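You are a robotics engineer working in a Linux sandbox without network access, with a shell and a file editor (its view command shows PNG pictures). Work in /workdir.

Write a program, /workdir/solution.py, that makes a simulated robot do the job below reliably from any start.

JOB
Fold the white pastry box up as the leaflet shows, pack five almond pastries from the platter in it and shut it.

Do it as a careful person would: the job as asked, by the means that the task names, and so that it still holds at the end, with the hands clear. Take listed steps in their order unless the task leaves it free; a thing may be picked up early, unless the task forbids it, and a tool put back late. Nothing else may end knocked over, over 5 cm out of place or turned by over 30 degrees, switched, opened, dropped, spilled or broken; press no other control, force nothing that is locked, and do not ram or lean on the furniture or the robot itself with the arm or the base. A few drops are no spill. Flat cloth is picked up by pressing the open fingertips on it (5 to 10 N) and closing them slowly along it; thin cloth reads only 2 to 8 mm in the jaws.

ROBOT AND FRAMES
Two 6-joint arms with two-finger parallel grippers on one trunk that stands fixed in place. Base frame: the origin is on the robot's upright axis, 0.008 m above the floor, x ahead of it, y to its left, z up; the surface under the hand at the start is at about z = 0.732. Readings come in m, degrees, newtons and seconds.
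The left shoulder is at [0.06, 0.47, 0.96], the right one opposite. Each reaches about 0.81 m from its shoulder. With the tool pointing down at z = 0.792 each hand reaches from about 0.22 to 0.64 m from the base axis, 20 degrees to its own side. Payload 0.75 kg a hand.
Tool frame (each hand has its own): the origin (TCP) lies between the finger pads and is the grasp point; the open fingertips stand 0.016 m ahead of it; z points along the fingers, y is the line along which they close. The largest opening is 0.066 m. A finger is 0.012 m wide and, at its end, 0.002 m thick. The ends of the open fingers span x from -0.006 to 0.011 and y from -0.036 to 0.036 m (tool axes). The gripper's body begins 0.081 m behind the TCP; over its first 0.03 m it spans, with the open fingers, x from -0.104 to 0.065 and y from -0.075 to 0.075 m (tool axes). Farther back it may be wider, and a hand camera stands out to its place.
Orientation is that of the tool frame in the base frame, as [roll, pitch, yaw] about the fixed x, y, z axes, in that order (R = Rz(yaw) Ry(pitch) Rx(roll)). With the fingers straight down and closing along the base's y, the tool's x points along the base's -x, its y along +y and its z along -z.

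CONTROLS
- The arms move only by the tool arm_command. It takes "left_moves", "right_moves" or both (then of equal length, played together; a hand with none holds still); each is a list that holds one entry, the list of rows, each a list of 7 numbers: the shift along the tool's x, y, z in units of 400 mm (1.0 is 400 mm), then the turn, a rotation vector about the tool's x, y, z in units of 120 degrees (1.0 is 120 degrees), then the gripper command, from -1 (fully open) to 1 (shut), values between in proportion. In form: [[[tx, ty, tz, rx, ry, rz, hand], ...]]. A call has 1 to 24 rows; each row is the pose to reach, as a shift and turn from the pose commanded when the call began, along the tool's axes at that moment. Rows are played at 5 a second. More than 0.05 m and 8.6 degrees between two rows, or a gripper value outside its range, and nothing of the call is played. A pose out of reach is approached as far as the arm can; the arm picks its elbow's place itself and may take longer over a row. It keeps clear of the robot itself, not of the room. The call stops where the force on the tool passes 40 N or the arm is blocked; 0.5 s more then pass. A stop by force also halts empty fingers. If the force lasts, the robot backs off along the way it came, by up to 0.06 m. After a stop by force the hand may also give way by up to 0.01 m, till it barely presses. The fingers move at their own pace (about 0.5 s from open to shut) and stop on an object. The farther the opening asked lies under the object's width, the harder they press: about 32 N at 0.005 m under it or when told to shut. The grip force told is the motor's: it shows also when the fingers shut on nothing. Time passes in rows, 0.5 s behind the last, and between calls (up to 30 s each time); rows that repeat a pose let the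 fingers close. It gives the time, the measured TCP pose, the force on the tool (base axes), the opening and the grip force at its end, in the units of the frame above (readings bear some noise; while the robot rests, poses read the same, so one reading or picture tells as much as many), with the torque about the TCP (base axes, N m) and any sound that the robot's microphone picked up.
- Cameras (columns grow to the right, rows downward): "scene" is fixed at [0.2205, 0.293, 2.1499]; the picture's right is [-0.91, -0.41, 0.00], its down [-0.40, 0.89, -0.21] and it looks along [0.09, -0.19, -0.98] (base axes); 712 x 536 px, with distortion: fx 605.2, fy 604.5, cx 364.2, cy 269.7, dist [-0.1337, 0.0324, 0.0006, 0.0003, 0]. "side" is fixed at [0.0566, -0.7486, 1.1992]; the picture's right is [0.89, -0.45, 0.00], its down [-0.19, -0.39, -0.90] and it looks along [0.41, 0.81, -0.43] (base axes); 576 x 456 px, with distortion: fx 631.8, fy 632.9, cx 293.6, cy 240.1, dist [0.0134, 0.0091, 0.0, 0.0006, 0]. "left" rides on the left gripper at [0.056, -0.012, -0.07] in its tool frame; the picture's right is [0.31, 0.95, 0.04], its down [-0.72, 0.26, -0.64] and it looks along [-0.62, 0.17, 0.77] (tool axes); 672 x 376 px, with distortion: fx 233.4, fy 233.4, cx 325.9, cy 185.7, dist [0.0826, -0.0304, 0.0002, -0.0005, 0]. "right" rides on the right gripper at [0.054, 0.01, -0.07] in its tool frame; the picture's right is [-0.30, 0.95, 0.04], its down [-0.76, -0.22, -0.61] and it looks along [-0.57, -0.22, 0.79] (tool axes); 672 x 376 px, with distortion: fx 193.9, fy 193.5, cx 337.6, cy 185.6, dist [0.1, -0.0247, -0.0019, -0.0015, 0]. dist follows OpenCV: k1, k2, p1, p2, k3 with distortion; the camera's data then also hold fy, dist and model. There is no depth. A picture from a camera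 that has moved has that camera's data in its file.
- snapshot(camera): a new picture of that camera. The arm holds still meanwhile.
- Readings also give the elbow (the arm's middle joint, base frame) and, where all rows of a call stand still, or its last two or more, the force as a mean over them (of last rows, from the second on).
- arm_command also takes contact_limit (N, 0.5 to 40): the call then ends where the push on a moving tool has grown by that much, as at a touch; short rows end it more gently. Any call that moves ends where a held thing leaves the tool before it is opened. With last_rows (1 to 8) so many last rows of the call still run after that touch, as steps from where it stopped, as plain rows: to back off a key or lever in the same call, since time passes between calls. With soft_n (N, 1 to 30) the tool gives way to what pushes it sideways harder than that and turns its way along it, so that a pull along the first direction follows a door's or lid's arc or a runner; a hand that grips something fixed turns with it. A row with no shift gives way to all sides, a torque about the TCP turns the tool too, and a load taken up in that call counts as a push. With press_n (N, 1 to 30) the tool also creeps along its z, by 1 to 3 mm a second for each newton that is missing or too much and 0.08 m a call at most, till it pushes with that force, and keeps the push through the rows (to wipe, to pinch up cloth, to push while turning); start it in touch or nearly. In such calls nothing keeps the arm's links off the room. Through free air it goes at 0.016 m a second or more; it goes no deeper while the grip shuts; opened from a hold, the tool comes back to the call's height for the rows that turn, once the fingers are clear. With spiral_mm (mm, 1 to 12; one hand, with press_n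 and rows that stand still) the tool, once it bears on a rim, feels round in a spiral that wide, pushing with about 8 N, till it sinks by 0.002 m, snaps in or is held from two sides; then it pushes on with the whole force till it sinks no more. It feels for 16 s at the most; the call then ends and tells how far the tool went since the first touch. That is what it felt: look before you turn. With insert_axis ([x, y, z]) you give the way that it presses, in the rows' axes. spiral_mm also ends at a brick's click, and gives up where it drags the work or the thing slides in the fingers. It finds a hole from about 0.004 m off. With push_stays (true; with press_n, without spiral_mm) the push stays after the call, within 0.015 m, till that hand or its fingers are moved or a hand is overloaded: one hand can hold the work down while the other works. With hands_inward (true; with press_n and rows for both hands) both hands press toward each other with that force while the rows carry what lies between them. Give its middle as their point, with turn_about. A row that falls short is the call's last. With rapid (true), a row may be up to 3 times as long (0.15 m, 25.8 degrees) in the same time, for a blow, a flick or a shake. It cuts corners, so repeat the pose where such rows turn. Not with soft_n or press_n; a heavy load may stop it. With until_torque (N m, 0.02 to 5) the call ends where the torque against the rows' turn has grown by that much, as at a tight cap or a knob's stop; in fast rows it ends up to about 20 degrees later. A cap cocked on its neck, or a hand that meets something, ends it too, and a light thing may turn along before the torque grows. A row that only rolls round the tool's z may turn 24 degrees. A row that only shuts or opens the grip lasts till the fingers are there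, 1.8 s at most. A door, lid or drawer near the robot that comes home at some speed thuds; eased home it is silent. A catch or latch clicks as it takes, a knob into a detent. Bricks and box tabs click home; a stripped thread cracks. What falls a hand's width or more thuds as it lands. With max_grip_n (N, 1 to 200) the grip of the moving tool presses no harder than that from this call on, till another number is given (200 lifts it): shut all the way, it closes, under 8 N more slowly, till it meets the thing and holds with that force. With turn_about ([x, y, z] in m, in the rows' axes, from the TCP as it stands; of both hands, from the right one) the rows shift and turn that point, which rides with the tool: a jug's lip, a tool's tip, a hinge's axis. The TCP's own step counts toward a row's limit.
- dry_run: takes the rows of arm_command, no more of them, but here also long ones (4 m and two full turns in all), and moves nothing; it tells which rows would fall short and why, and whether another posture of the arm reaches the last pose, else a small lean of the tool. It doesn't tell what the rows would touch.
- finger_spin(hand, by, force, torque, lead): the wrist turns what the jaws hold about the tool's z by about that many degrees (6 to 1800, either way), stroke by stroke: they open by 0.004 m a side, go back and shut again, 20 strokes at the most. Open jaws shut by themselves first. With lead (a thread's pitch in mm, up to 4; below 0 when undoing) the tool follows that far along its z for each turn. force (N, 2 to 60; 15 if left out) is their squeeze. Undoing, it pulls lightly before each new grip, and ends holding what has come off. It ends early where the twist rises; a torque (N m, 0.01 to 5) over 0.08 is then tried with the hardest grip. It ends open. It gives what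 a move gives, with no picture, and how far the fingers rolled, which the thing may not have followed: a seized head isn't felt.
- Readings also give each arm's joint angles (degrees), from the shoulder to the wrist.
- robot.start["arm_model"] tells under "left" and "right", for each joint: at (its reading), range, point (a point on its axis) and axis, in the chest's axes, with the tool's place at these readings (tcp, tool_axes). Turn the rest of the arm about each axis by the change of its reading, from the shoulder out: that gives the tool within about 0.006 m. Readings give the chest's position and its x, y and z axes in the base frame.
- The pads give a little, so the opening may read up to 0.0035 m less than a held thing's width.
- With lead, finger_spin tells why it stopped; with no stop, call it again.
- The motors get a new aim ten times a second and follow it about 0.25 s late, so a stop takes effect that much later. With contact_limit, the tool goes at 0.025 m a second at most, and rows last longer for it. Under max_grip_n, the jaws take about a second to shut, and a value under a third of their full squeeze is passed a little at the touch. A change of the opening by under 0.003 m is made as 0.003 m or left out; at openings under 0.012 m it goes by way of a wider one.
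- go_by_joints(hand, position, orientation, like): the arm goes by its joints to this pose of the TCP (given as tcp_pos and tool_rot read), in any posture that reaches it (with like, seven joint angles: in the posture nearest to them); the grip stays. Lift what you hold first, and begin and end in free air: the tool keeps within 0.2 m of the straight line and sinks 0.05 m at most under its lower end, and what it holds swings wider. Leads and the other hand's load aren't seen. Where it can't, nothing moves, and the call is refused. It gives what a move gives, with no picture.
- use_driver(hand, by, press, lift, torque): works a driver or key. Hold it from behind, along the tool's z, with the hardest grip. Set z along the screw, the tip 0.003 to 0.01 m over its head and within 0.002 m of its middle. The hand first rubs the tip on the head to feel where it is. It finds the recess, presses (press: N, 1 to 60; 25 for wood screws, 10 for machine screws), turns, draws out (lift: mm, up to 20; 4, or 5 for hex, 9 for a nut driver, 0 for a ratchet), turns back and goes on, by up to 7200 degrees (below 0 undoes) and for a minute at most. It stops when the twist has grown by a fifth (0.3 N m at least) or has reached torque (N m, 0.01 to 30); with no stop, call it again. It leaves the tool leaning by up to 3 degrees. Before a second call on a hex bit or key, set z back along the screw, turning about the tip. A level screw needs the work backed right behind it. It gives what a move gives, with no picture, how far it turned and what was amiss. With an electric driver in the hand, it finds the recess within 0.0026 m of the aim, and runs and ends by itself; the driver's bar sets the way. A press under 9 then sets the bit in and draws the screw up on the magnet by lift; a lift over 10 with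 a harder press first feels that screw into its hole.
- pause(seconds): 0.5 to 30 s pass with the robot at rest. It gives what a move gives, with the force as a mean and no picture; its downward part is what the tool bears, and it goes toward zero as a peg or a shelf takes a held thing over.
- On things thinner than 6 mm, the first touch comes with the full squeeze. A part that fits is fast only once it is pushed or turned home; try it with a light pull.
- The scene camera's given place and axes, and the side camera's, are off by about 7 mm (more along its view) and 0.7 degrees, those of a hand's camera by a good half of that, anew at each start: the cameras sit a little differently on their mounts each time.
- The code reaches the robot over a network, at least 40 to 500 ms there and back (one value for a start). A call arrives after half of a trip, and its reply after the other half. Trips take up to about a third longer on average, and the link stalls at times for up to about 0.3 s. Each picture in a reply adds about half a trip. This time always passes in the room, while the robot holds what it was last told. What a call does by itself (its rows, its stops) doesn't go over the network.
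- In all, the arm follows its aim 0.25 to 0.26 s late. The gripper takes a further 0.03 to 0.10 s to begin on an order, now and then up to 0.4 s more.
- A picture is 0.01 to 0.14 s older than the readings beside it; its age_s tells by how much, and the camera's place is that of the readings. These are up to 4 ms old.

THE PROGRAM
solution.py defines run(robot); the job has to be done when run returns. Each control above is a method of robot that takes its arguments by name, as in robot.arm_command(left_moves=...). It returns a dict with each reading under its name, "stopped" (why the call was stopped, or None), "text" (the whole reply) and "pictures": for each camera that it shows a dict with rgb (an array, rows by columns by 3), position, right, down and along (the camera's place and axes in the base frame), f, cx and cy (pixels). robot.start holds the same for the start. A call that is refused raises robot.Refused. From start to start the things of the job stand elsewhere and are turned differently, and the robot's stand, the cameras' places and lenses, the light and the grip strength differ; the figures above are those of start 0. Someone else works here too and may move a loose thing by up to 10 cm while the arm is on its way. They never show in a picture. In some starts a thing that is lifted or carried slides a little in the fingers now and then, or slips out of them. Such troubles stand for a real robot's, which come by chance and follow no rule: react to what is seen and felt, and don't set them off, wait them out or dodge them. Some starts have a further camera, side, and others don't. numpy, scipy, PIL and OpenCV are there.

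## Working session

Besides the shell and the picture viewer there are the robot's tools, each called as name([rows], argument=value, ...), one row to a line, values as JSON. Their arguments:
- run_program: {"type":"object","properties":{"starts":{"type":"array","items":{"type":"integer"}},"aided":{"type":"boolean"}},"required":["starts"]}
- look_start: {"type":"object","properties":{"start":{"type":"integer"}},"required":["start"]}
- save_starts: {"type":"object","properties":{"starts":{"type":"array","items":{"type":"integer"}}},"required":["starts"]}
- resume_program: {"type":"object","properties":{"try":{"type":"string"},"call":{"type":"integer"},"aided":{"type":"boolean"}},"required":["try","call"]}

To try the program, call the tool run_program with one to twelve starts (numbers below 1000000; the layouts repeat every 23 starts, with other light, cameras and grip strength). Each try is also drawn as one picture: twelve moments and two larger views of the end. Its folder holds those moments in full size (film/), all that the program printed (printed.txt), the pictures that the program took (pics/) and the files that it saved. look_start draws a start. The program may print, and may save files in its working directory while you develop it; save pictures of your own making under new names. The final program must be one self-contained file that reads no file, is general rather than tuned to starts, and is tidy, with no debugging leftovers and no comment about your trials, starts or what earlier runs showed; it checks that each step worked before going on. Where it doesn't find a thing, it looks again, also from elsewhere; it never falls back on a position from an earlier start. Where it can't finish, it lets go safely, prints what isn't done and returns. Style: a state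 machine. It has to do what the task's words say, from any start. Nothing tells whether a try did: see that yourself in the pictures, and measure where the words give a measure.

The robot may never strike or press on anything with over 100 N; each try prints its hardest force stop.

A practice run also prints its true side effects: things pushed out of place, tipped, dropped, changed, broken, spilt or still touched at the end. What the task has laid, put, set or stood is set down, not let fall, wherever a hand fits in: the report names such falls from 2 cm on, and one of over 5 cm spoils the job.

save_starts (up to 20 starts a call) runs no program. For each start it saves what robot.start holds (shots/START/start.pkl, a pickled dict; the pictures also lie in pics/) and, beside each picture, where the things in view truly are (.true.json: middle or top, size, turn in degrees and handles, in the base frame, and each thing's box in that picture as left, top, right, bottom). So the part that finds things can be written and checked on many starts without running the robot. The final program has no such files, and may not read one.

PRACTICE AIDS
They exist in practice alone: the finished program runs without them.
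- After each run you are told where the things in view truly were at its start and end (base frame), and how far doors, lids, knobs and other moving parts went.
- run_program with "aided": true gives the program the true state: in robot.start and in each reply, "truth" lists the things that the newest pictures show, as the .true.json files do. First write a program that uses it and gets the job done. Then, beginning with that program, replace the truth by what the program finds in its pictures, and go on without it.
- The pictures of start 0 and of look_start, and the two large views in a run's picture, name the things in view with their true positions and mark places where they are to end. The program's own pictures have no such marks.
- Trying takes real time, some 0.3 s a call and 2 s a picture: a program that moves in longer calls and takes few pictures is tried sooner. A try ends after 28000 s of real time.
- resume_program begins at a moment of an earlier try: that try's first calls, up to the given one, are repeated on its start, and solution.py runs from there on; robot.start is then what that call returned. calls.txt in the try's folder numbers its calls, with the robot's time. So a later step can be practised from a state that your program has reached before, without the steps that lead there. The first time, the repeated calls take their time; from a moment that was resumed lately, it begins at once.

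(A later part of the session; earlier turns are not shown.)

```bash
cd /workdir && head -16 runs/081_start97/out.txt | cut -c1-160; grep -E ' (at|grip|carried|down) [lr]|While' runs/081_start97/out.txt | cut -c1-70; cat src/kin.py src/view.py; sed -n 1,140p src/box.py
```

```text
  7 see m0.008 d0,1,5 rim+20 inner-18 B363,127,751 18/0 fw=90 iw=108 lbe=88 lfe=90 ls=90 rfe=90 rs=91 wt=70
 15 squeezed r-1,-91,7 e-1,-3,-5 F6,24,-8 g9/30 B363,126,751 17/0 rbe=87 wt=72
   ! 16 heard: click, click
 16 home r-2,-93,6 e-2,-5,-2 F-6,-17,20 g10/33 B362,125,751 17/0 iw=99 wt=81
 17 released r0,-63,10 e0,0,-2 F7,19,-5 g66/0 B363,125,751 17/0 iw=98
 25 see m0.007 d0,1,4 rim+9 inner-8  
 25 t785 >> seat_front
 30 top l0,-85,53 e0,1,1 F2,-3,14 g60/0  
 31 top l0,-85,51 e0,1,-1 F9,-11,33 g60/0  iw=85 wt=94
 39 see m0.008 d0,1,3 inner+5  
 39 t810 >> take_front 399,129/-5
 42 pinch r0,-90,2 e0,-2,-5 F0,2,10 g8/33 B363,124,751 17/0 
present 0.8 3 394,104,768 11,1,9
 48 see m0.011 d0,2,4 nbe+5 B388,99,775 9/15 iw=87
 48 tipped r-1,-89,-2 e-5,1,-6 F7,15,3 g8/33  
 48 t830 >> fold_aloft far wing
188 at l37,-161,13 e0,0,-1 F-7,14,4 g47/0  
189 grip l37,-160,12 e0,-1,0 F4,-6,-6 g32/2  
192 carried l0,59,87 e0,1,-2 F16,-12,-5 g32/2  
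195 down l-1,59,10 e-1,1,-2 F-12,10,5 g32/2  
217 at r25,-224,4 e-1,-1,-2 F-10,-8,5 g51/0  
218 grip r24,-224,4 e-2,-1,-3 F15,11,0 g26/12  
220 carried r69,-20,87 e1,0,-2 F-12,-17,0 g27/4  
223 down r67,-21,7 e-1,-1,-4 F-5,-7,4 g27/4  
245 at r43,-290,7 e1,0,1 F-1,1,6 g49/0  
246 grip r42,-292,5 e-1,-2,-2 F12,7,0 g27/2  
248 carried r24,-21,86 e1,-1,-3 F-10,-16,1 g28/4  
251 down r21,-21,6 e-2,-1,-4 F-2,-1,3 g28/4  
272 at r43,-338,5 e0,0,-1 F4,1,4 g50/0  
273 grip r41,-338,4 e-2,0,-3 F13,6,0 g28/4  
275 carried r-21,-21,87 e1,-1,-2 F0,-2,1 g28/4  
278 down r-24,-21,2 e-2,-1,-4 F-2,-5,4 g28/4  
299 at r19,-396,6 e0,0,1 F3,2,4 g50/0  
300 grip r17,-396,5 e-2,0,-1 F10,3,-7 g27/4  
302 carried r-67,-18,87 e-1,2,-2 F-10,-19,-1 g27/4  
305 down r-67,-20,3 e-1,0,-3 F1,2,4 g27/5  
342 down l-45,98,34 e0,0,-1 F-3,2,1 g40/0 r-47,-88,53 e-2,0,-2 F2,3,5 
343 down l-45,98,34 e0,0,-1 F-3,2,2 g40/0 r-46,-88,42 e-1,-1,-3 F1,3,5


class Chain:
    """Kinematics of one arm; poses are those of the point between the fingertips."""

    USED = [0, 1, 3, 4, 5, 6]

    def __init__(self, model, chest):
        self.at = np.array(model["at"])[self.USED]
        self.range = np.array(model["range"])[self.USED]
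        points = apply(chest, model["point"])[self.USED]
        axes = (np.array(model["axis"]) @ chest[:3, :3].T)[self.USED]
        R = Rotation.from_matrix(np.array(model["tool_axes"]).T).as_matrix()
        tip = chest @ frame(R, model["tcp"]) @ shift(0, 0, TIP)
        undo, self.points, self.axes = np.eye(4), [], []
        for point, axis, angle in zip(points, axes, self.at):
            self.points.append(apply(undo, point))
            self.axes.append(np.round(undo[:3, :3] @ axis))
            undo = undo @ about(point, axis, -angle)
        self.shoulder = points[1]
        upper = self.points[2] - self.points[1]
        self.upper, self.bend = np.linalg.norm(upper), np.arctan2(upper[0], upper[2])
        self.fore = np.linalg.norm(points[4] - points[2])
        self.hand = np.linalg.norm(tip[:3, 3] - points[4])
        self.home = frame(np.round((undo @ tip)[:3, :3]), (undo @ tip)[:3, 3])

    def links(self, q):
        """How each link has moved from the zero posture, for one posture or many."""
        T, out = np.eye(4), []
        for point, axis, angle in zip(self.points, self.axes, np.transpose(q)):
            T = T @ about(point, axis, angle)
            out.append(T)
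        return out

    def forward(self, q):
        return self.links(q)[-1] @ self.home

    def jacobian(self, q):
        links = self.links(q)
        tip = (links[-1] @ self.home)[:3, 3]
        axes = np.array([T[:3, :3] @ a for T, a in zip(links, self.axes)])
        points = np.array([apply(T, p) for T, p in zip(links, self.points)])
        return np.vstack([np.cross(axes, tip - points).T, axes.T])

    def weight(self, q):
        """Rough torque of gravity on the shoulder and the elbow."""
        links = self.links(q)
        elbow, wrist = apply(links[2], self.points[2]), apply(links[4], self.points[4])
        masses = ((0.8, (self.shoulder + 2 * elbow) / 3), (0.73, (elbow + wrist) / 2),
                  (0.8, apply(links[-1] @ self.home, [0, 0, -0.12])))
        out = links[0][:3, 0]
        return [9.81 * sum(m * (p - joint) @ out for m, p in masses[k:])
                for k, joint in enumerate((self.shoulder, elbow))]

    def inverse(self, T, near=None):
        """Joint angles for a pose, elbow up, or None if it is out of reach."""
        d = T[:3, 3] - self.hand * T[:3, 2] - self.shoulder
        a, b, c = self.upper, self.fore, np.linalg.norm(d)
        if not abs(a - b) < c < a + b:
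            return None
        lean = np.arctan2(np.hypot(d[0], d[1]), d[2]) - np.arccos((a * a + c * c - b * b) / (2 * a * c))
        elbow = np.pi - np.arccos((a * a + b * b - c * c) / (2 * a * b))
        q = np.degrees([np.arctan2(d[1], d[0]) * self.axes[0][2], lean - self.bend, elbow + self.bend])
        M = (turn(self.axes[0], q[0]) @ turn(self.axes[1], q[1] + q[2])).T @ T[:3, :3] @ self.home[:3, :3].T
        roll, spin = np.arctan2(M[1, 2], M[0, 2]), np.arctan2(M[2, 1], -M[2, 0])
        roll, pitch, spin = np.degrees([roll, np.arccos(np.clip(M[2, 2], -1, 1)), spin])
        signs = vec(self.axes[3][2], 1, self.axes[5][2])
        options = [np.r_[q, (signs * w + 180) % 360 - 180]
                   for w in ((roll, pitch, spin), (roll + 180, -pitch, spin + 180))]
        if near is None:
            return options[0]
        return min(options, key=lambda o: np.abs(o - near).max())




class View:
    """One picture with its lens; `pose` is the camera's frame in the base frame."""

    def __init__(self, picture):
        self.rgb = cv2.GaussianBlur(np.asarray(picture["rgb"]).astype(np.float32), (0, 0), 0.6)
        axes = np.column_stack([picture["right"], picture["down"], picture["along"]])
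        self.pose = frame(Rotation.from_matrix(axes).as_matrix(), picture["position"])
        self.focal = vec(picture["f"], picture.get("fy", picture["f"]))
        self.centre = vec(picture["cx"], picture["cy"])
        self.dist = np.asarray(picture.get("dist", np.zeros(5)), float)
        self.size = vec(self.rgb.shape[1], self.rgb.shape[0])
        radii = np.arange(0, 3, 0.01)
        self.widest = radii[self.bend(np.outer(radii, (1, 0)))[:, 0].argmax()]
        self.posture = self.palette = self.backdrop = None

    def bend(self, xy):
        k1, k2, p1, p2, k3 = self.dist
        x, y = xy[..., 0], xy[..., 1]
        r = x * x + y * y
        gain = 1 + r * (k1 + r * (k2 + r * k3))
        return np.stack([x * gain + 2 * p1 * x * y + p2 * (r + 2 * x * x),
                         y * gain + p1 * (r + 2 * y * y) + 2 * p2 * x * y], -1)

    def pixels(self, points):
        P = apply(inv(self.pose), points)
        xy = P[..., :2] / np.maximum(P[..., 2:], 1e-4)
        over = np.maximum(np.linalg.norm(xy, axis=-1, keepdims=True) / self.widest, 1)
        return self.bend(xy / over) * over * self.focal + self.centre

    def inside(self, pixels):
        return ((pixels > 2) & (pixels < self.size - 3)).all(-1)

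    def colours(self, pixels):
        """The colours at these pixels; black outside the picture."""
        return sample(self.rgb, pixels) * self.inside(pixels)[..., None]


def sample(image, pixels, kind=cv2.INTER_LINEAR):
    flat = np.clip(pixels.reshape(-1, 2), -9, 9999).astype(np.float32)
    count = len(flat)
    flat = np.resize(flat, (count // 1000 + 1, 1000, 2))
    out = cv2.remap(image, flat, None, kind, borderMode=cv2.BORDER_REPLICATE)
    return out.reshape(-1, *image.shape[2:])[:count].reshape(*pixels.shape[:-1], *image.shape[2:])


def ramp(x, low, high):
    return np.clip((x - low) / (high - low), 0, 1).astype(np.float32)


class Palette:
    """How a camera shows the white card and the wooden table."""

    def __init__(self, colours):
        colours = colours.reshape(-1, 3)
        colours = colours[colours[:, 0] > 0.4 * np.percentile(colours[:, 0], 98)]
        tint = colours[:, 2] / colours[:, 0]
        split = np.percentile(tint, (3, 97)).mean()
        for _ in range(10):
            split = (tint[tint < split].mean() + tint[tint > split].mean()) / 2
        pale = colours[tint > split]
        self.wood = np.median(colours[tint < split], axis=0)
        self.card = np.median(pale[pale[:, 0] >= np.median(pale[:, 0])], axis=0)

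    def white(self, rgb):
        """1 on well-lit card, 0 on wood and on black."""
        mix = vec(-self.wood[2] / self.wood[0], 0, 1)
        return (rgb @ mix / (self.card @ mix)).astype(np.float32)

    def tan(self, rgb):
        """1 on wood, more on crust, 0 on anything colourless."""
        mix = vec(0.5, 0.5, -1) / self.card
        return (rgb @ mix / (self.wood @ mix)).astype(np.float32)

    def bright(self, rgb):
        return rgb[..., 0] / self.card[0]

    def grey(self, rgb):
        """1 on anything colourless, 0 on wood."""
        return self.white(rgb) / np.maximum(self.bright(rgb), 0.05)


class Map:
    """A picture laid out on the xy plane of `pose`, between two corners."""

    def __init__(self, view, pose, low, high, cell=0.002):
        self.pose, self.low, self.cell = pose, vec(*low), cell
        self.eye = apply(inv(pose), view.pose[:3, 3])
        x, y = np.meshgrid(np.arange(low[0], high[0], cell), np.arange(low[1], high[1], cell))
        self.points = apply(pose, np.stack([x, y, 0 * x], -1))
        self.rgb = view.colours(view.pixels(self.points))
        if view.palette:
            self.white, self.bright = view.palette.white(self.rgb), view.palette.bright(self.rgb)
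            self.tan, grey = view.palette.tan(self.rgb), ramp(view.palette.grey(self.rgb), 0.3, 0.7)
            self.card = grey * ramp(self.bright, 0.3, 0.5)
            self.wood = (1 - grey) * ramp(self.bright, 0.15, 0.3)
            self.plain = view.backdrop(self) if view.backdrop else np.ones(grey.shape, bool)

    def cells(self, points):
        """Where the camera sees these points against the plane."""
        P = apply(inv(self.pose), points) - self.eye
        return (self.eye[:2] + P[..., :2] * self.eye[2] / np.maximum(-P[..., 2:], 0.02) - self.low) / self.cell

    def onto(self, pose):
        """Where the lines of sight meet the xy plane of another frame; far off if they don't."""
        eye = apply(inv(pose) @ self.pose, self.eye)
        rays = apply(inv(pose), self.points) - eye
        return eye[:2] + rays[..., :2] / np.maximum(-rays[..., 2:] / eye[2], 1e-3)

    def draw(self, faces):
        """An image of the labels of (label, corners) faces, the later ones on top."""
        image = np.zeros(self.rgb.shape[:2], np.uint8)
        for label, corners in faces:
            cv2.fillPoly(image, [np.round(16 * self.cells(corners)).astype(np.int32)], label, shift=4)
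        return image

    def find(self, evidence, weights, size, yaws):
        """The best score and pose of a stencil `weights(x, y)` that reaches `size` from its middle."""
        n = int(size / self.cell)
        x, y = np.meshgrid(*[np.arange(-n, n + 1) * self.cell] * 2)
        options = []
        for yaw in yaws:
            stencil = weights(x * cos(yaw) + y * sin(yaw), y * cos(yaw) - x * sin(yaw)).astype(np.float32)
            _, best, _, at = cv2.minMaxLoc(cv2.filter2D(evidence, -1, stencil, borderType=cv2.BORDER_REPLICATE))
            options.append((best, frame(self.pose[:3, :3] @ turn(UP, yaw), self.points[at[::-1]])))
        return max(options, key=lambda option: option[0])

    def match(self, evidence, stencil, reach):
        """The best sum of the evidence under a stencil that is shifted by up to `reach`, and that shift."""
        n = int(reach / self.cell)
        sums = cv2.matchTemplate(cv2.copyMakeBorder(evidence, n, n, n, n, cv2.BORDER_CONSTANT), stencil, cv2.TM_CCORR)
        _, best, _, at = cv2.minMaxLoc(sums)
        return best, shift(self.pose[:3, :2] @ (vec(*at) - n) * self.cell)


class Grain:
    """The spread of the bare table's colours in one picture."""

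    def __init__(self, view, table):
        chart = Map(view, shift(0, 0, table), (0.25, -0.45), (0.68, 0.35), 0.005)
        bare = np.vstack([view.palette.wood, chart.rgb[(chart.wood > 0.9) & chart.plain]])
        self.middle, self.weights = np.median(bare, axis=0), np.eye(3) / 0.07 ** 2
        for _ in range(4):
            offsets = self.offsets(bare[self.foreign(bare) < 0.3])
            self.weights = np.linalg.inv(offsets.T @ offsets / (1 + len(offsets)) + 1e-4 * np.eye(3))

    def offsets(self, rgb):
        offsets = np.log((rgb + 10) / (self.middle + 10))
        return offsets - np.minimum(offsets.mean(-1, keepdims=True), 0)

    def foreign(self, rgb):
        """0 on the table in light or shade, and 1 on colours unlike it."""
        offsets = self.offsets(rgb)
        return ramp(np.sqrt((offsets @ self.weights * offsets).sum(-1)), 2.5, 6)


PASTRIES = 5
CARD = 0.003
HALF = CARD / 2
FOOT = (0, -0.0931, -HALF)
LOCKED = {"front": 90, "rim": 90, "inner": 90, "near front ear": 90, "far front ear": 90}
SPRUNG = {"front": 52, "rim": 53, "inner": 57}
SHUT = {"back": 90, "lid": 90, "flap": 88}
AJAR = {"back": 50, "lid": 38, "flap": 55}


def mirrored(half):
    return half + [(-x, y) for x, y in half[::-1]]


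def blank():
    """The die-cut blank: name -> (parent, hinge point, outward direction, outline), flat, in mm.

    x runs from the near side to the far side, y from the front wall to the lid.
    """
    parts = {
        "floor": (None, (0, 0), (0, 1), mirrored([(111.5, -91.6), (111.5, 91.6)])),
        "front": ("floor", (0, -91.6), (0, -1), mirrored([(111.5, -140.8), (111.5, -91.6)])),
        "rim": ("front", (0, -140.8), (0, -1), mirrored([(109.2, -147.5), (109.2, -140.8)])),
        "inner": ("rim", (0, -147.5), (0, -1),
                  mirrored([(45, -195.1), (45, -198.2), (78, -198.2), (78, -195.1), (106.4, -195.1), (108.9, -147.5)])),
        "back": ("floor", (0, 91.6), (0, 1), mirrored([(111.5, 91.6), (111.5, 140.8)])),
        "lid": ("back", (0, 140.8), (0, 1), mirrored([(107.5, 140.8), (107.5, 314)])),
        "flap": ("lid", (0, 314), (0, 1), mirrored([(102.7, 314), (91, 355.3)])),
    }
    for side, s in (("near", -1), ("far", 1)):
        for name, parent, hinge, out, outline in (
                ("side", "floor", (111.5, 0), (1, 0), [(111.5, -88.2), (161.1, -88.2), (161.1, 88.2), (111.5, 88.2)]),
                ("front ear", side + " side", (136.8, -88.2), (0, -1),
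                 [(113.8, -148.6), (149, -148.6), (159.2, -130), (159.2, -88.2), (113.8, -88.2)]),
                ("back ear", side + " side", (136.8, 88.2), (0, 1),
                 [(113.8, 88.2), (159.2, 88.2), (159.2, 126), (149, 144.4), (113.8, 144.4)]),
                ("wing", "lid", (106.6, 227.5), (1, 0),
                 [(106.6, 146), (118, 149.5), (128, 158), (138.2, 171.9), (148.5, 191.2), (148.5, 291.7), (106.6, 307.8)])):
            parts[f"{side} {name}"] = (parent, (s * hinge[0], hinge[1]), (s * out[0], out[1]),
                                       [(s * x, y) for x, y in outline][::s])
    return parts


def straddle(H, inner, tilt, gap, along=0.0):
    """Fingers across a crease H: the inner fingertip at (y, z) = inner, the closing line raised by tilt."""
    y, z = vec(0, cos(tilt), sin(tilt)), vec(0, sin(tilt), -cos(tilt))
    return H @ frame(tool_axes(z, y), vec(along, *inner) + y * gap / 2)


class Panel:
    """A stiff part of the blank. Its frame: x along its crease, y across the panel, z to the box's inside."""

    def __init__(self, parent, hinge, out, outline):
        self.parent = parent
        self.flat = frame(tool_axes(UP, vec(*out, 0)), vec(*hinge, 0) / 1000)
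        self.outline = apply(inv(self.flat), np.c_[outline, np.zeros(len(outline))] / 1000)
        self.length = self.outline[:, 1].max()
        self.middle = self.outline[self.outline[:, 1] > self.length - 0.001, 0].mean()
        marks, ways = [], []
        for a, b in zip(self.outline, np.roll(self.outline, -1, 0)):
            count = int(np.linalg.norm(b - a) / 0.004)
            marks.extend(np.linspace(a, b, count + 1)[1:-1])
            ways.extend([unit(b - a)] * (count - 1))
        self.marks, self.ways = np.array(marks), np.array(ways)


PANELS = {name: Panel(*data) for name, data in blank().items()}


class Box:
    """Where the box's floor is and how far each crease is bent."""

    LINKS = [(list(PANELS).index(panel.parent), inv(PANELS[panel.parent].flat) @ panel.flat)
             for panel in PANELS.values() if panel.parent]

    def __init__(self, pose, angles=None):
        self.pose = pose
        self.angles = {name: 0.0 for name in PANELS} | (angles or {})

    def frames(self):
        frames = frame(turn((1, 0, 0), list(self.angles.values())))
        frames[0] = self.pose
        for k, (parent, link) in enumerate(self.LINKS, 1):
            frames[k] = frames[parent] @ link @ frames[k]
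        return frames

    def panel(self, name):
        return self.frames()[list(PANELS).index(name)]

    def crease(self, name):
        """The frame that the panel would have if its own crease were flat."""
        return self.bent({name: 0}).panel(name)

    def astride(self, name, height, along=0.0):
        """Fingers astride a standing panel, their tips `height` from its crease."""
        angle = self.angles[name]
        return straddle(self.crease(name), (height * cos(angle), height * sin(angle)), angle - 90, 0, along)

    @property
    def locked(self):
        return self.angles["front"] + self.angles["rim"] + self.angles["inner"] > 255

    @property
    def tipped(self):
        return self.pose[2, 1] > 0.05

    @property
    def reversed(self):
        """Whether the lid lies to the robot's right."""
        return self.pose[1, 1] < 0

    @property
    def standing_sides(self):
        return [name for name in ("near side", "far side") if self.angles[name] > 55]

    def bent(self, angles):
        return Box(self.pose, self.angles | angles)

    def faces(self, eye):
        """For each panel, the frame of the face that is seen from the eye."""
        frames = self.frames()
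        frames[:, :3, 3] += HALF * frames[:, :3, 2] * np.sign(((eye - frames[:, :3, 3]) * frames[:, :3, 2]).sum(1))[:, None]
        return dict(zip(PANELS, frames))

    def drawing(self, eye):
        """The (label, corners) of the faces seen from the eye, hindmost first."""
        faces = [(k, apply(T, PANELS[name].outline)) for k, (name, T) in enumerate(self.faces(eye).items(), 1)]
        return sorted(faces, key=lambda face: face[1][:, 2].mean() - 0.1 * np.linalg.norm(face[1].mean(0) - eye))

    def blocks(self):
        return [block(T, panel.outline.min(0), panel.outline.max(0)) for T, panel in zip(self.frames(), PANELS.values())]

    def rim(self):
        """Points along the edges of all panels."""
        return np.vstack([apply(T, np.linspace(panel.outline, np.roll(panel.outline, 1, 0), 8).reshape(-1, 3))
                          for T, panel in zip(self.frames(), PANELS.values())])
```

```bash
cd /workdir && cat src/see.py src/track.py; sed -n 31,80p src/crust.py; cat tools/mk.sh tools/mx.sh tools/whiles.sh
```

```text
def hidden(points, eye, balls):
    """Which points the balls hide from the eye."""
    rays, centres = points - eye, balls[:, :3] - eye
    nearest = rays[:, None] * np.clip(rays @ centres.T / (rays ** 2).sum(1)[:, None], 0, 1)[..., None]
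    return (np.linalg.norm(nearest - centres, axis=2) < balls[:, 3]).any(1)


def around(view, box, margin, cell):
    """A map of the table under and round the box."""
    pose = frame(tool_axes(UP, np.cross(UP, box.pose[:3, 0])), box.pose[:3, 3])
    rim = apply(inv(pose), box.rim())[:, :2]
    return Map(view, pose, rim.min(0) - margin, rim.max(0) + margin, cell)


def search_box(view, box, reach, yaws):
    """The box shifted and turned on the table to where it covers the most card and the least wood."""
    chart, options = around(view, box, reach + 0.05, 0.005), []
    evidence = np.dstack([chart.card * chart.plain * ramp(chart.bright, 0.3, 0.6) - chart.wood, chart.wood])
    for yaw in yaws:
        turned = Box(about(box.pose[:3, 3], UP, yaw) @ box.pose, box.angles)
        labels = chart.draw(turned.drawing(view.pose[:3, 3]))
        whole, walls = (labels > 0).astype(np.float32), (labels > 1).astype(np.float32)
        score, move = chart.match(evidence, np.dstack([whole - cv2.blur(whole, (9, 9)), -0.25 * walls]), reach)
        options.append((score, move @ turned.pose))
    return Box(max(options, key=lambda option: option[0])[1], box.angles)


def edge_marks(box, eye, along=0.0):
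    return np.vstack([apply(T, PANELS[name].marks + along * PANELS[name].ways) for name, T in box.faces(eye).items()])


def outline(view, box):
    """Which edge marks lie on the box's outline in this view, their pixels, their outward normals, and whether wood lies round them."""
    eye, chart = view.pose[:3, 3], around(view, box, 0.08, 0.002)
    image, marks, ahead = chart.draw(box.drawing(eye)), edge_marks(box, eye), edge_marks(box, eye, 1e-4)
    labels = np.concatenate([[k] * len(panel.marks) for k, panel in enumerate(PANELS.values(), 1)])

    def across(a, b):
        return (b - a)[:, ::-1] * (1, -1) / (np.linalg.norm(b - a, axis=1, keepdims=True) + 1e-12)

    cells, pixels = chart.cells(marks), view.pixels(marks)
    normals = across(cells, chart.cells(ahead))
    seen = {k: sample(image, cells + k * normals, cv2.INTER_NEAREST) for k in (-4, -2, 2, 4)}
    side = sum(s * ((seen[2 * s] == 0) & (seen[4 * s] == 0) & (seen[-2 * s] == labels)) for s in (-1, 1))
    keep = np.flatnonzero((side != 0) & view.inside(pixels))
    clear = sample(cv2.erode(chart.plain.astype(np.uint8), np.ones((21, 21))), cells[keep], cv2.INTER_NEAREST) > 0
    return keep, pixels[keep], -(side[:, None] * across(pixels, view.pixels(ahead)))[keep], clear


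def find_edges(view, box, radius):
    """Seek the card's edge within `radius` pixels of the outline: marks, pixels found, normals, and marks in plain view."""
    keep, pixels, normals, clear = outline(view, box)
    steps = np.arange(-radius - 3, radius + 3.01, 0.25)
    rgb = view.colours(pixels[:, None] + normals[:, None] * steps[:, None])
    white, bright = view.palette.white(rgb), view.palette.bright(rgb)
    wood = (view.palette.grey(rgb) < 0.45) & (bright > 0.22)
    drop, steps = (white[:, 8:-16] - white[:, 16:-8]) * wood[:, 24:], steps[12:-12]
    peak = drop.max(1, keepdims=True)
    weights = np.maximum(drop - 0.6 * peak, 0) * (np.abs(steps - steps[drop.argmax(1), None]) < 2)
    offsets, found = weights @ steps / (weights.sum(1) + 1e-9), peak[:, 0] > 0.15
    plain = wood[:, len(steps) // 2 + 24] | clear & (bright[:, len(steps) // 2:][:, :25].min(1) > 0.5)
    return keep[found], (pixels + normals * offsets[:, None])[found], normals[found], plain.sum()


def refit(misfit, x, spread, wide, narrow):
    """One least-squares step, x being about 0 within `spread`, that ever more plays down misfits over `narrow`."""
    errors, step = misfit(x), 0 * x
    J = np.column_stack([(misfit(x + 0.01 * e) - errors) / 0.01 for e in np.eye(len(x))])
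    for scale in np.geomspace(wide, narrow, 10):
        weighted, prior = J.T / (1 + ((errors + J @ step) / scale) ** 2), (scale / 2 / spread) ** 2
        step = -np.linalg.solve(weighted @ J + np.diag(prior), weighted @ errors + prior * x)
    return x + step, weighted @ J


def align(model, views, spread, radii):
    """Fit the box `model(x)` to the views, x being about 0 within `spread`.

    Gives x, its information matrix, and how many marks fit and are in plain view.
    """
    x = np.zeros(len(spread))
    for radius in radii:
        edges = [find_edges(view, model(x), radius) for view in views]

        def misfit(x):
            box = model(x)
            return np.concatenate([((view.pixels(edge_marks(box, view.pose[:3, 3])[keep]) - found) * normals).sum(1)
                                   for view, (keep, found, normals, _) in zip(views, edges)])

        x, information = refit(misfit, x, spread / 3, radius, max(0.6, radius / 6))
    return x, information, (np.abs(misfit(x)) < 1).sum(), sum(edge[3] for edge in edges)


def beyond(x, y, half, corner=0.0):
    """How far points lie outside a rectangle with rounded corners."""
    a, b = np.abs(x) - half[0] + corner, np.abs(y) - half[1] + corner
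    return np.hypot(np.maximum(a, 0), np.maximum(b, 0)) + np.minimum(np.maximum(a, b), 0) - corner


def outside(pose, half, points):
    """How far points lie outside a rectangle in the xy plane of `pose`."""
    return beyond(*apply(inv(pose), points).T[:2], half)


def contrast(half, corner, inner, outer, part=1.0):
    """A stencil: the mean of a band inside a rectangle's edge less a part of that of a band outside it."""
    def weights(x, y):
        d = beyond(x, y, half, corner)
        inside, outside = ramp(-d, 0, 0.002) * (d > -inner), ramp(d, 0, 0.002) * ramp(outer - d, 0, 0.002)
        return inside / inside.sum() - part * outside / outside.sum()
    return weights


def find_platter(view, table):
    """The platter's frame and half size, or None."""
    chart = Map(view, shift(0, 0, table + 0.006), (0.15, -0.6), (0.85, 0.3), 0.003)
    foreign = np.maximum(1 - ramp(chart.tan, 0.2, 0.8), ndimage.grey_erosion(Grain(view, table).foreign(chart.rgb), 3))
    foreign = (foreign + ndimage.grey_closing(foreign, 9) - ndimage.grey_opening(chart.card * ramp(chart.bright, 0.6, 0.8), 5)) / 2

    def best(halves, yaws):
        return max(((*chart.find(foreign, contrast(half, 0, 0.015, 0.012), 0.225, yaws), vec(*half)) for half in halves),
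                   key=lambda option: option[0])

    score, pose, half = best(itertools.product((0.16, 0.176), (0.069, 0.074, 0.079)), range(0, 180, 2))
    score, pose, half = best([(length, half[1]) for length in np.arange(0.146, 0.193, 0.002)], yaw_of(pose) + vec(-1, 0, 1))
    score, pose, half = best([(half[0], width) for width in np.arange(0.064, 0.086, 0.0015)], yaw_of(pose) + vec(-1, 0, 1))
    return (pose, half) if score > 0.3 else None


def find_leaflet(view, box):
    """The leaflet, which stands leaning back, as a list of one block or none."""
    chart = Map(view, shift(0, 0, box.pose[2, 3]), (0.3, -0.45), (0.85, 0.9), 0.003)
    taken = ndimage.binary_dilation(chart.draw(box.drawing(view.pose[:3, 3])), iterations=2)
    parts, count = ndimage.label(ndimage.binary_opening((chart.card > 0.6) & (chart.bright > 0.6) & ~taken, iterations=2))
    sizes = np.bincount(parts.ravel(), minlength=2)[1:]
    if sizes.max() < 500:
        return []
    sheet = ndimage.binary_fill_holes(parts == 1 + sizes.argmax())
    edge, options = chart.points[sheet & ~ndimage.binary_erosion(sheet)], []
    for yaw in range(-50, 51):
        P = edge @ turn(UP, yaw)
        options.append((P[P[:, 0] < P[:, 0].min() + 0.008], yaw))
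    foot, yaw = max(options, key=lambda option: len(option[0]))
    pose = frame(turn(UP, yaw)) @ shift(foot[:, 0].min(), 0, foot[0, 2]) @ frame(turn((0, 1, 0), 25))
    return [block(pose, (0, foot[:, 1].min() - 0.005, 0), (0.3, foot[:, 1].max() + 0.005, 0.3))]


class Backdrop:
    """The table's top. Where bare wood lies behind the box, whatever is white must be the box."""

    def __init__(self, view, blank, things):
        chart = Map(view, shift(0, 0, blank.pose[2, 3]), (0.1, -0.7), (1.0, 1.0), 0.004)
        shade = chart.rgb / view.palette.wood
        parts, _ = ndimage.label(ndimage.binary_opening((np.ptp(shade, axis=-1) < 0.16 * shade[..., 0]) & (shade[..., 0] > 0.6), iterations=3))
        sizes = np.bincount(parts.ravel(), minlength=2)[1:]
        wood = np.isin(parts, 1 + np.flatnonzero(sizes >= 0.08 * sizes.max()))
        corners = np.vstack([np.argwhere(wood)[:, ::-1], chart.cells(apply(blank.pose, PANELS["floor"].outline))])
        self.chart, self.things = chart, things
        self.top = cv2.fillConvexPoly(np.zeros(parts.shape, np.uint8), cv2.convexHull(corners.astype(np.int32)), 1)
        panels = chart.draw(blank.drawing(view.pose[:3, 3]))
        foreign = self(chart) & ~ndimage.binary_dilation(panels, iterations=2) & (np.ptp(shade, axis=-1) > 0.3 * shade[..., 0])
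        self.trim(1.0 * wood + 3 * (panels == 1) - 3 * foreign)

    def trim(self, evidence):
        """Cut the top off along the straight near edge that leaves out the most evidence against it."""
        cuts = []
        for yaw in range(-30, 31):
            depth = ((self.chart.points @ turn(UP, yaw)[:, 0] + 1) / self.chart.cell).astype(int)
            sums = np.bincount(depth.ravel(), evidence.ravel()).cumsum()
            cuts.append((sums.min(), depth > sums.argmin()))
        self.top *= min(cuts, key=lambda cut: cut[0])[1]

    def bears(self, points):
        """Which of these (x, y) lie on the table."""
        return sample(self.top, (points - self.chart.low) / self.chart.cell) > 0

    def __call__(self, chart):
        plain = self.bears(chart.onto(self.chart.pose))
        for undo, low, high in self.things:
            axes = [0, 1, 2] if undo[2, 2] > 0.99 else [1, 2, 0]
            at = chart.onto(inv(undo) @ frame(np.eye(3)[:, axes]))
            plain &= ((at < low[axes[:2]] - 0.004) | (at > high[axes[:2]] + 0.004)).any(-1)
        return plain


class Model:
    """The blank's corners and marks along its cut edges, each with the number of its panel."""

    def __init__(self):
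        panels = list(PANELS.values())
        self.low, self.high = (np.array([f(panel.outline, 0)[:2] for panel in panels])[:, None] for f in (np.min, np.max))
        self.corners = np.vstack([panel.outline for panel in panels])
        self.corner_panels = np.repeat(range(len(panels)), [len(panel.outline) for panel in panels])
        self.splits = np.flatnonzero(np.diff(self.corner_panels)) + 1
        numbers = np.repeat(range(len(panels)), [len(panel.marks) for panel in panels])
        flat = np.vstack([apply(panel.flat, panel.marks + 0.0005 * np.cross(panel.ways, UP)) for panel in panels])
        cut = ~self.crossings(Box(np.eye(4)).frames(), vec(0, 0, 1), flat)[0].any(0)
        self.mark_panels, self.marks = numbers[cut], np.vstack([panel.marks for panel in panels])[cut]
        self.ways = np.vstack([panel.ways for panel in panels])[cut]

    def crossings(self, frames, eye, points):
        """For each panel and point: whether the line of sight crosses the panel, and at what part of the way."""
        start, rays = (eye - frames[:, None, :3, 3]) @ frames[:, :3, :3], (points - eye) @ frames[:, :3, :3]
        part = -start[..., 2:] / (rays[..., 2:] + 1e-12)
        at = start[..., :2] + part * rays[..., :2]
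        within = (at > self.low) & (at < self.high)
        return within[..., 0] & within[..., 1], part[..., 0]


MODEL_MARKS = Model()


class Evidence:
    """What one picture shows of the box: card against the wooden table, and brown cut edges against card."""

    CELL = 0.0014

    def __init__(self, view, boxes):
        self.eye, box, rim = view.pose[:3, 3], boxes[0], np.vstack([box.rim() for box in boxes])
        toward = unit(self.eye - rim.mean(0))
        pose = frame(tool_axes(toward, box.pose[:3, 1] + 0.1 * box.pose[:3, 0]), rim.mean(0))
        P, eye = apply(inv(pose), rim), apply(inv(pose), self.eye)
        reach = np.clip(P[:, :2] * eye[2] / np.maximum(eye[2] - P[:, 2:], 0.02), -0.33, 0.33)
        chart = self.chart = Map(view, pose, reach.min(0) - 0.07, reach.max(0) + 0.07, self.CELL)
        self.region = chart.card * chart.plain - chart.wood
        contents = [(1, apply(box.pose @ shift(0, 0, z), 0.88 * PANELS["floor"].outline)) for box in boxes for z in (0, 0.012)]
        self.region[(chart.draw(contents) > 0) & (self.region < 0)] = 0
        self.pixel = np.linalg.norm(eye) / view.focal[0] / self.CELL
        self.image = np.dstack([chart.white, chart.card])

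    def cover(self, frames):
        """The mask of the panels in these frames."""
        model, R, p = MODEL_MARKS, frames[:, :3, :3], frames[:, :3, 3]
        faces = p + HALF * R[:, :, 2] * np.sign(((self.eye - p) * R[:, :, 2]).sum(1))[:, None]
        corners = np.einsum("nij,nj->ni", R[model.corner_panels], model.corners) + faces[model.corner_panels]
        mask = np.zeros(self.region.shape, np.uint8)
        for face in np.split(np.round(16 * self.chart.cells(corners)).astype(np.int32), model.splits):
            cv2.fillPoly(mask, [face], 1, shift=4)
        return mask

    def misfit(self, box):
        """The wood seen within the box's outline and the card seen outside it, as a share of the card within."""
        mask = self.cover(box.frames()) > 0
        return ((self.region[mask] < -0.5).sum() + (self.region[~mask] > 0.5).sum() + 300) / ((self.region[mask] > 0.5).sum() + 1)

    def score(self, frames):
        """How well the panels in these frames explain the picture, in square millimetres."""
        model, chart, mask = MODEL_MARKS, self.chart, self.cover(frames)
        R, p = frames[:, :3, :3], frames[:, :3, 3]
        area = cv2.mean(self.region, mask)[0] * cv2.countNonZero(mask) * (1000 * self.CELL) ** 2
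        R = R[model.mark_panels]
        marks, ways = np.einsum("nij,nj->ni", R, model.marks) + p[model.mark_panels], np.einsum("nij,nj->ni", R, model.ways)
        rays = self.eye - marks
        facing = (np.cross(ways, R[:, :, 2]) * rays).sum(1) / np.linalg.norm(rays, axis=1)
        marks, ways, facing = marks[facing > 0.2], ways[facing > 0.2], facing[facing > 0.2]
        crossed, part = model.crossings(frames, self.eye, marks)
        cells = chart.cells(marks)
        across = (chart.cells(marks + 0.004 * ways) - cells)[:, ::-1] * (1, -1)
        length = np.linalg.norm(across, axis=1)
        across *= (0.9 + 1.6 * self.pixel) / (length[:, None] + 1e-9)
        before, on, behind = sample(self.image, np.stack([cells - across, cells, cells + across]))
        sides = np.minimum(before, behind)
        dip = ramp(1 - on[:, 0] / np.maximum(sides[:, 0], 0.1), 0.02, 0.22)
        weight = sides[:, 1] * ramp(facing, 0.2, 0.6) * ~(crossed & (part < 0.999) & (part > 0)).any(0) * np.minimum(length, 3)
        return area + 8 * weight @ (dip - 0.3)


class Tracker:
    """Seeks the box that best explains the evidence. A state x holds the change of its pose, then its angles."""

    NAMES = list(PANELS)[1:]
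    LEAST = [-55 if name.endswith(" ear") else -2 for name in NAMES]

    def __init__(self, evidence, box):
        self.evidence, self.pose, self.expected = evidence, box.pose, self.state(box.angles)
        axes = np.eye(len(self.expected))
        self.moves = list(axes[:6] if box.tipped else axes[2:5]) + [axes[2] + axes[3]]
        self.bends = list(axes[6:]) + [self.state(way) for way in (
            dict(front=1, rim=-0.7, inner=-0.7), dict(front=-0.25, rim=2, inner=-1.8), dict(back=1, lid=-1.25))]

    def state(self, angles):
        return np.r_[np.zeros(6), [angles.get(name, 0) for name in self.NAMES]]

    def box(self, x):
        move = shift(FOOT) @ motion(x[:6] * (0.3, 0.3, 0.3, 1, 1, 1)) @ inv(shift(FOOT))
        box = Box(self.pose @ move, dict(zip(self.NAMES, x[6:])))
        return box.bent(LOCKED) if box.locked else box

    def score(self, x):
        """The evidence, less the doubt in what is unexpected. The front is locked once it stands upright or the lid is raised."""
        box = (x[6:] >= self.LEAST).all() and x[6:].max() < 125 and self.box(x)
        if not box or not box.locked and (box.angles["front"] > 72 or box.angles["back"] > 20):
            return -np.inf
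        doubt = 60 * np.log1p(((x - self.expected)[6:] / 6) ** 2).sum() + 3 * (x[[1, 5]] ** 2).sum()
        frames = box.frames()
        return sum(view.score(frames) for view in self.evidence) - doubt

    def scan(self, best, ways, steps):
        for way in ways:
            options = best[1] + np.outer(steps, way)
            best = max([best, *zip(map(self.score, options), options)], key=lambda option: option[0])
        return best

    def climb(self, best, steps):
        for step in steps:
            start = best[1]
            best = self.scan(best, self.moves + self.bends, (-step, step))
            best = self.scan(best, [best[1] - start], (0.5, 1, 2, 4))
        return best

    def solve(self, starts):
        """The best box, sought from each of these."""
        options = []
        for box in starts:
            x = self.state(box.angles)
            x[:6] = amounts(inv(self.pose @ shift(FOOT)) @ box.pose @ shift(FOOT)) / (0.3, 0.3, 0.3, 1, 1, 1)
            best = self.scan((self.score(x), x), self.moves, np.arange(-9, 10, 1.5))
            options.append(self.climb(self.scan(best, self.bends, np.arange(-24, 25, 3)), (3, 2, 1.5)))
        best = max(options, key=lambda option: option[0])
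        for _ in range(3):
            before = self.climb(best, (2, 1))
            best = self.scan(before, self.bends, np.arange(-140, 141, 3.5))
            if best[0] < before[0] + 100:
                break
        return self.box(self.climb(best, (1.5, 1, 0.7, 0.4))[1])

    def cover(self, chart, *pastries):
        image = np.zeros(chart.tan.shape, np.float32)
        for pastry in pastries:
            cv2.fillConvexPoly(image, cv2.convexHull(np.round(16 * chart.cells(pastry.skin())).astype(np.int32)), 1, shift=4)
        return image

    def fit(self, pastry, others, reach):
        """The pastry moved by up to `reach` to where it is seen, and how fully it is seen there."""
        pose = frame(tool_axes(UP, pastry.pose[:3, 1]), (*pastry.pose[:2, 3], self.level))
        chart = Map(self.view, pose, (-0.085, -0.055), (0.085, 0.055), 0.001)
        evidence, options = self.evidence(chart, others), []
        for yaw in range(-9, 10):
            turned = pose @ frame(turn(UP, yaw))
            stencil = cv2.blur(self.cover(chart, Pastry(turned)), (13, 5))
            score, move = chart.match(evidence, stencil, reach)
            options.append((Pastry(move @ turned), (score - abs(yaw)) / stencil.sum()))
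        return max(options, key=lambda option: option[1])

    def refit(self, pastries, others=()):
        """These pastries, each where it is seen if it is, and whether it is."""
        pastries, seen = list(pastries), [False] * len(pastries)
        for reach, k in itertools.product((0.01, 0.005), range(len(pastries))):
            pastry, share = self.fit(pastries[k], [*others, *pastries[:k], *pastries[k + 1:]], reach)
            seen[k] = share > 0.45
            pastries[k] = pastry if seen[k] else pastries[k]
        return pastries, seen

    def search(self, known, expected, middle):
        """The known pastries, the expected ones that are seen, and further ones that are seen round `middle`."""
        pastries, doubtful = known + list(itertools.compress(*self.refit(expected, known))), []
        chart = Map(self.view, shift(*middle[:2], self.level), (-0.27, -0.33), (0.27, 0.33), 0.0025)
        steep = np.linalg.norm(chart.points - self.view.pose[:3, 3], axis=-1) < 1.35 * chart.eye[2]
        while len(pastries) < PASTRIES and len(doubtful) < 3:
            evidence = steep * self.evidence(chart, pastries + doubtful)
            score, pose = chart.find(evidence, contrast(Pastry.HALF, 0.008, 1, 0.007, 0.5), 0.07, range(0, 180, 5))
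            if score < 0.75:
                break
            pastry, share = self.fit(Pastry(pose), pastries, 0.004)
            (pastries if share > 0.6 else doubtful).append(pastry)
        return pastries[:PASTRIES]
#!/bin/bash
cd /workdir; cat "$@" > solution.py; python3 -m py_compile solution.py && date
#!/bin/bash
/workdir/tools/mk.sh src/base.py src/kin.py src/view.py src/arm.py src/box.py src/room.py src/see.py src/track.py src/crust.py src/watch.py src/fold.py src/pack.py src/job.py src/dev.py exp/model.py exp/common.py "$@"
#!/bin/bash
cd /workdir; for d in runs/$1_*; do grep -h "^While\|^SHOVE\|Error" $d/out.txt | awk -v d=$(basename $d | sed s/start//) '{sub(/^While /,""); gsub(/\(the readings.*/,""); gsub(/the force on the tool passed its limit at/,"F"); gsub(/stopped in row [0-9]+ /,""); print d, $0}' ; done | grep -v "has been moved\|not where it was" | sort | uniq -c | cut -c5-130
```

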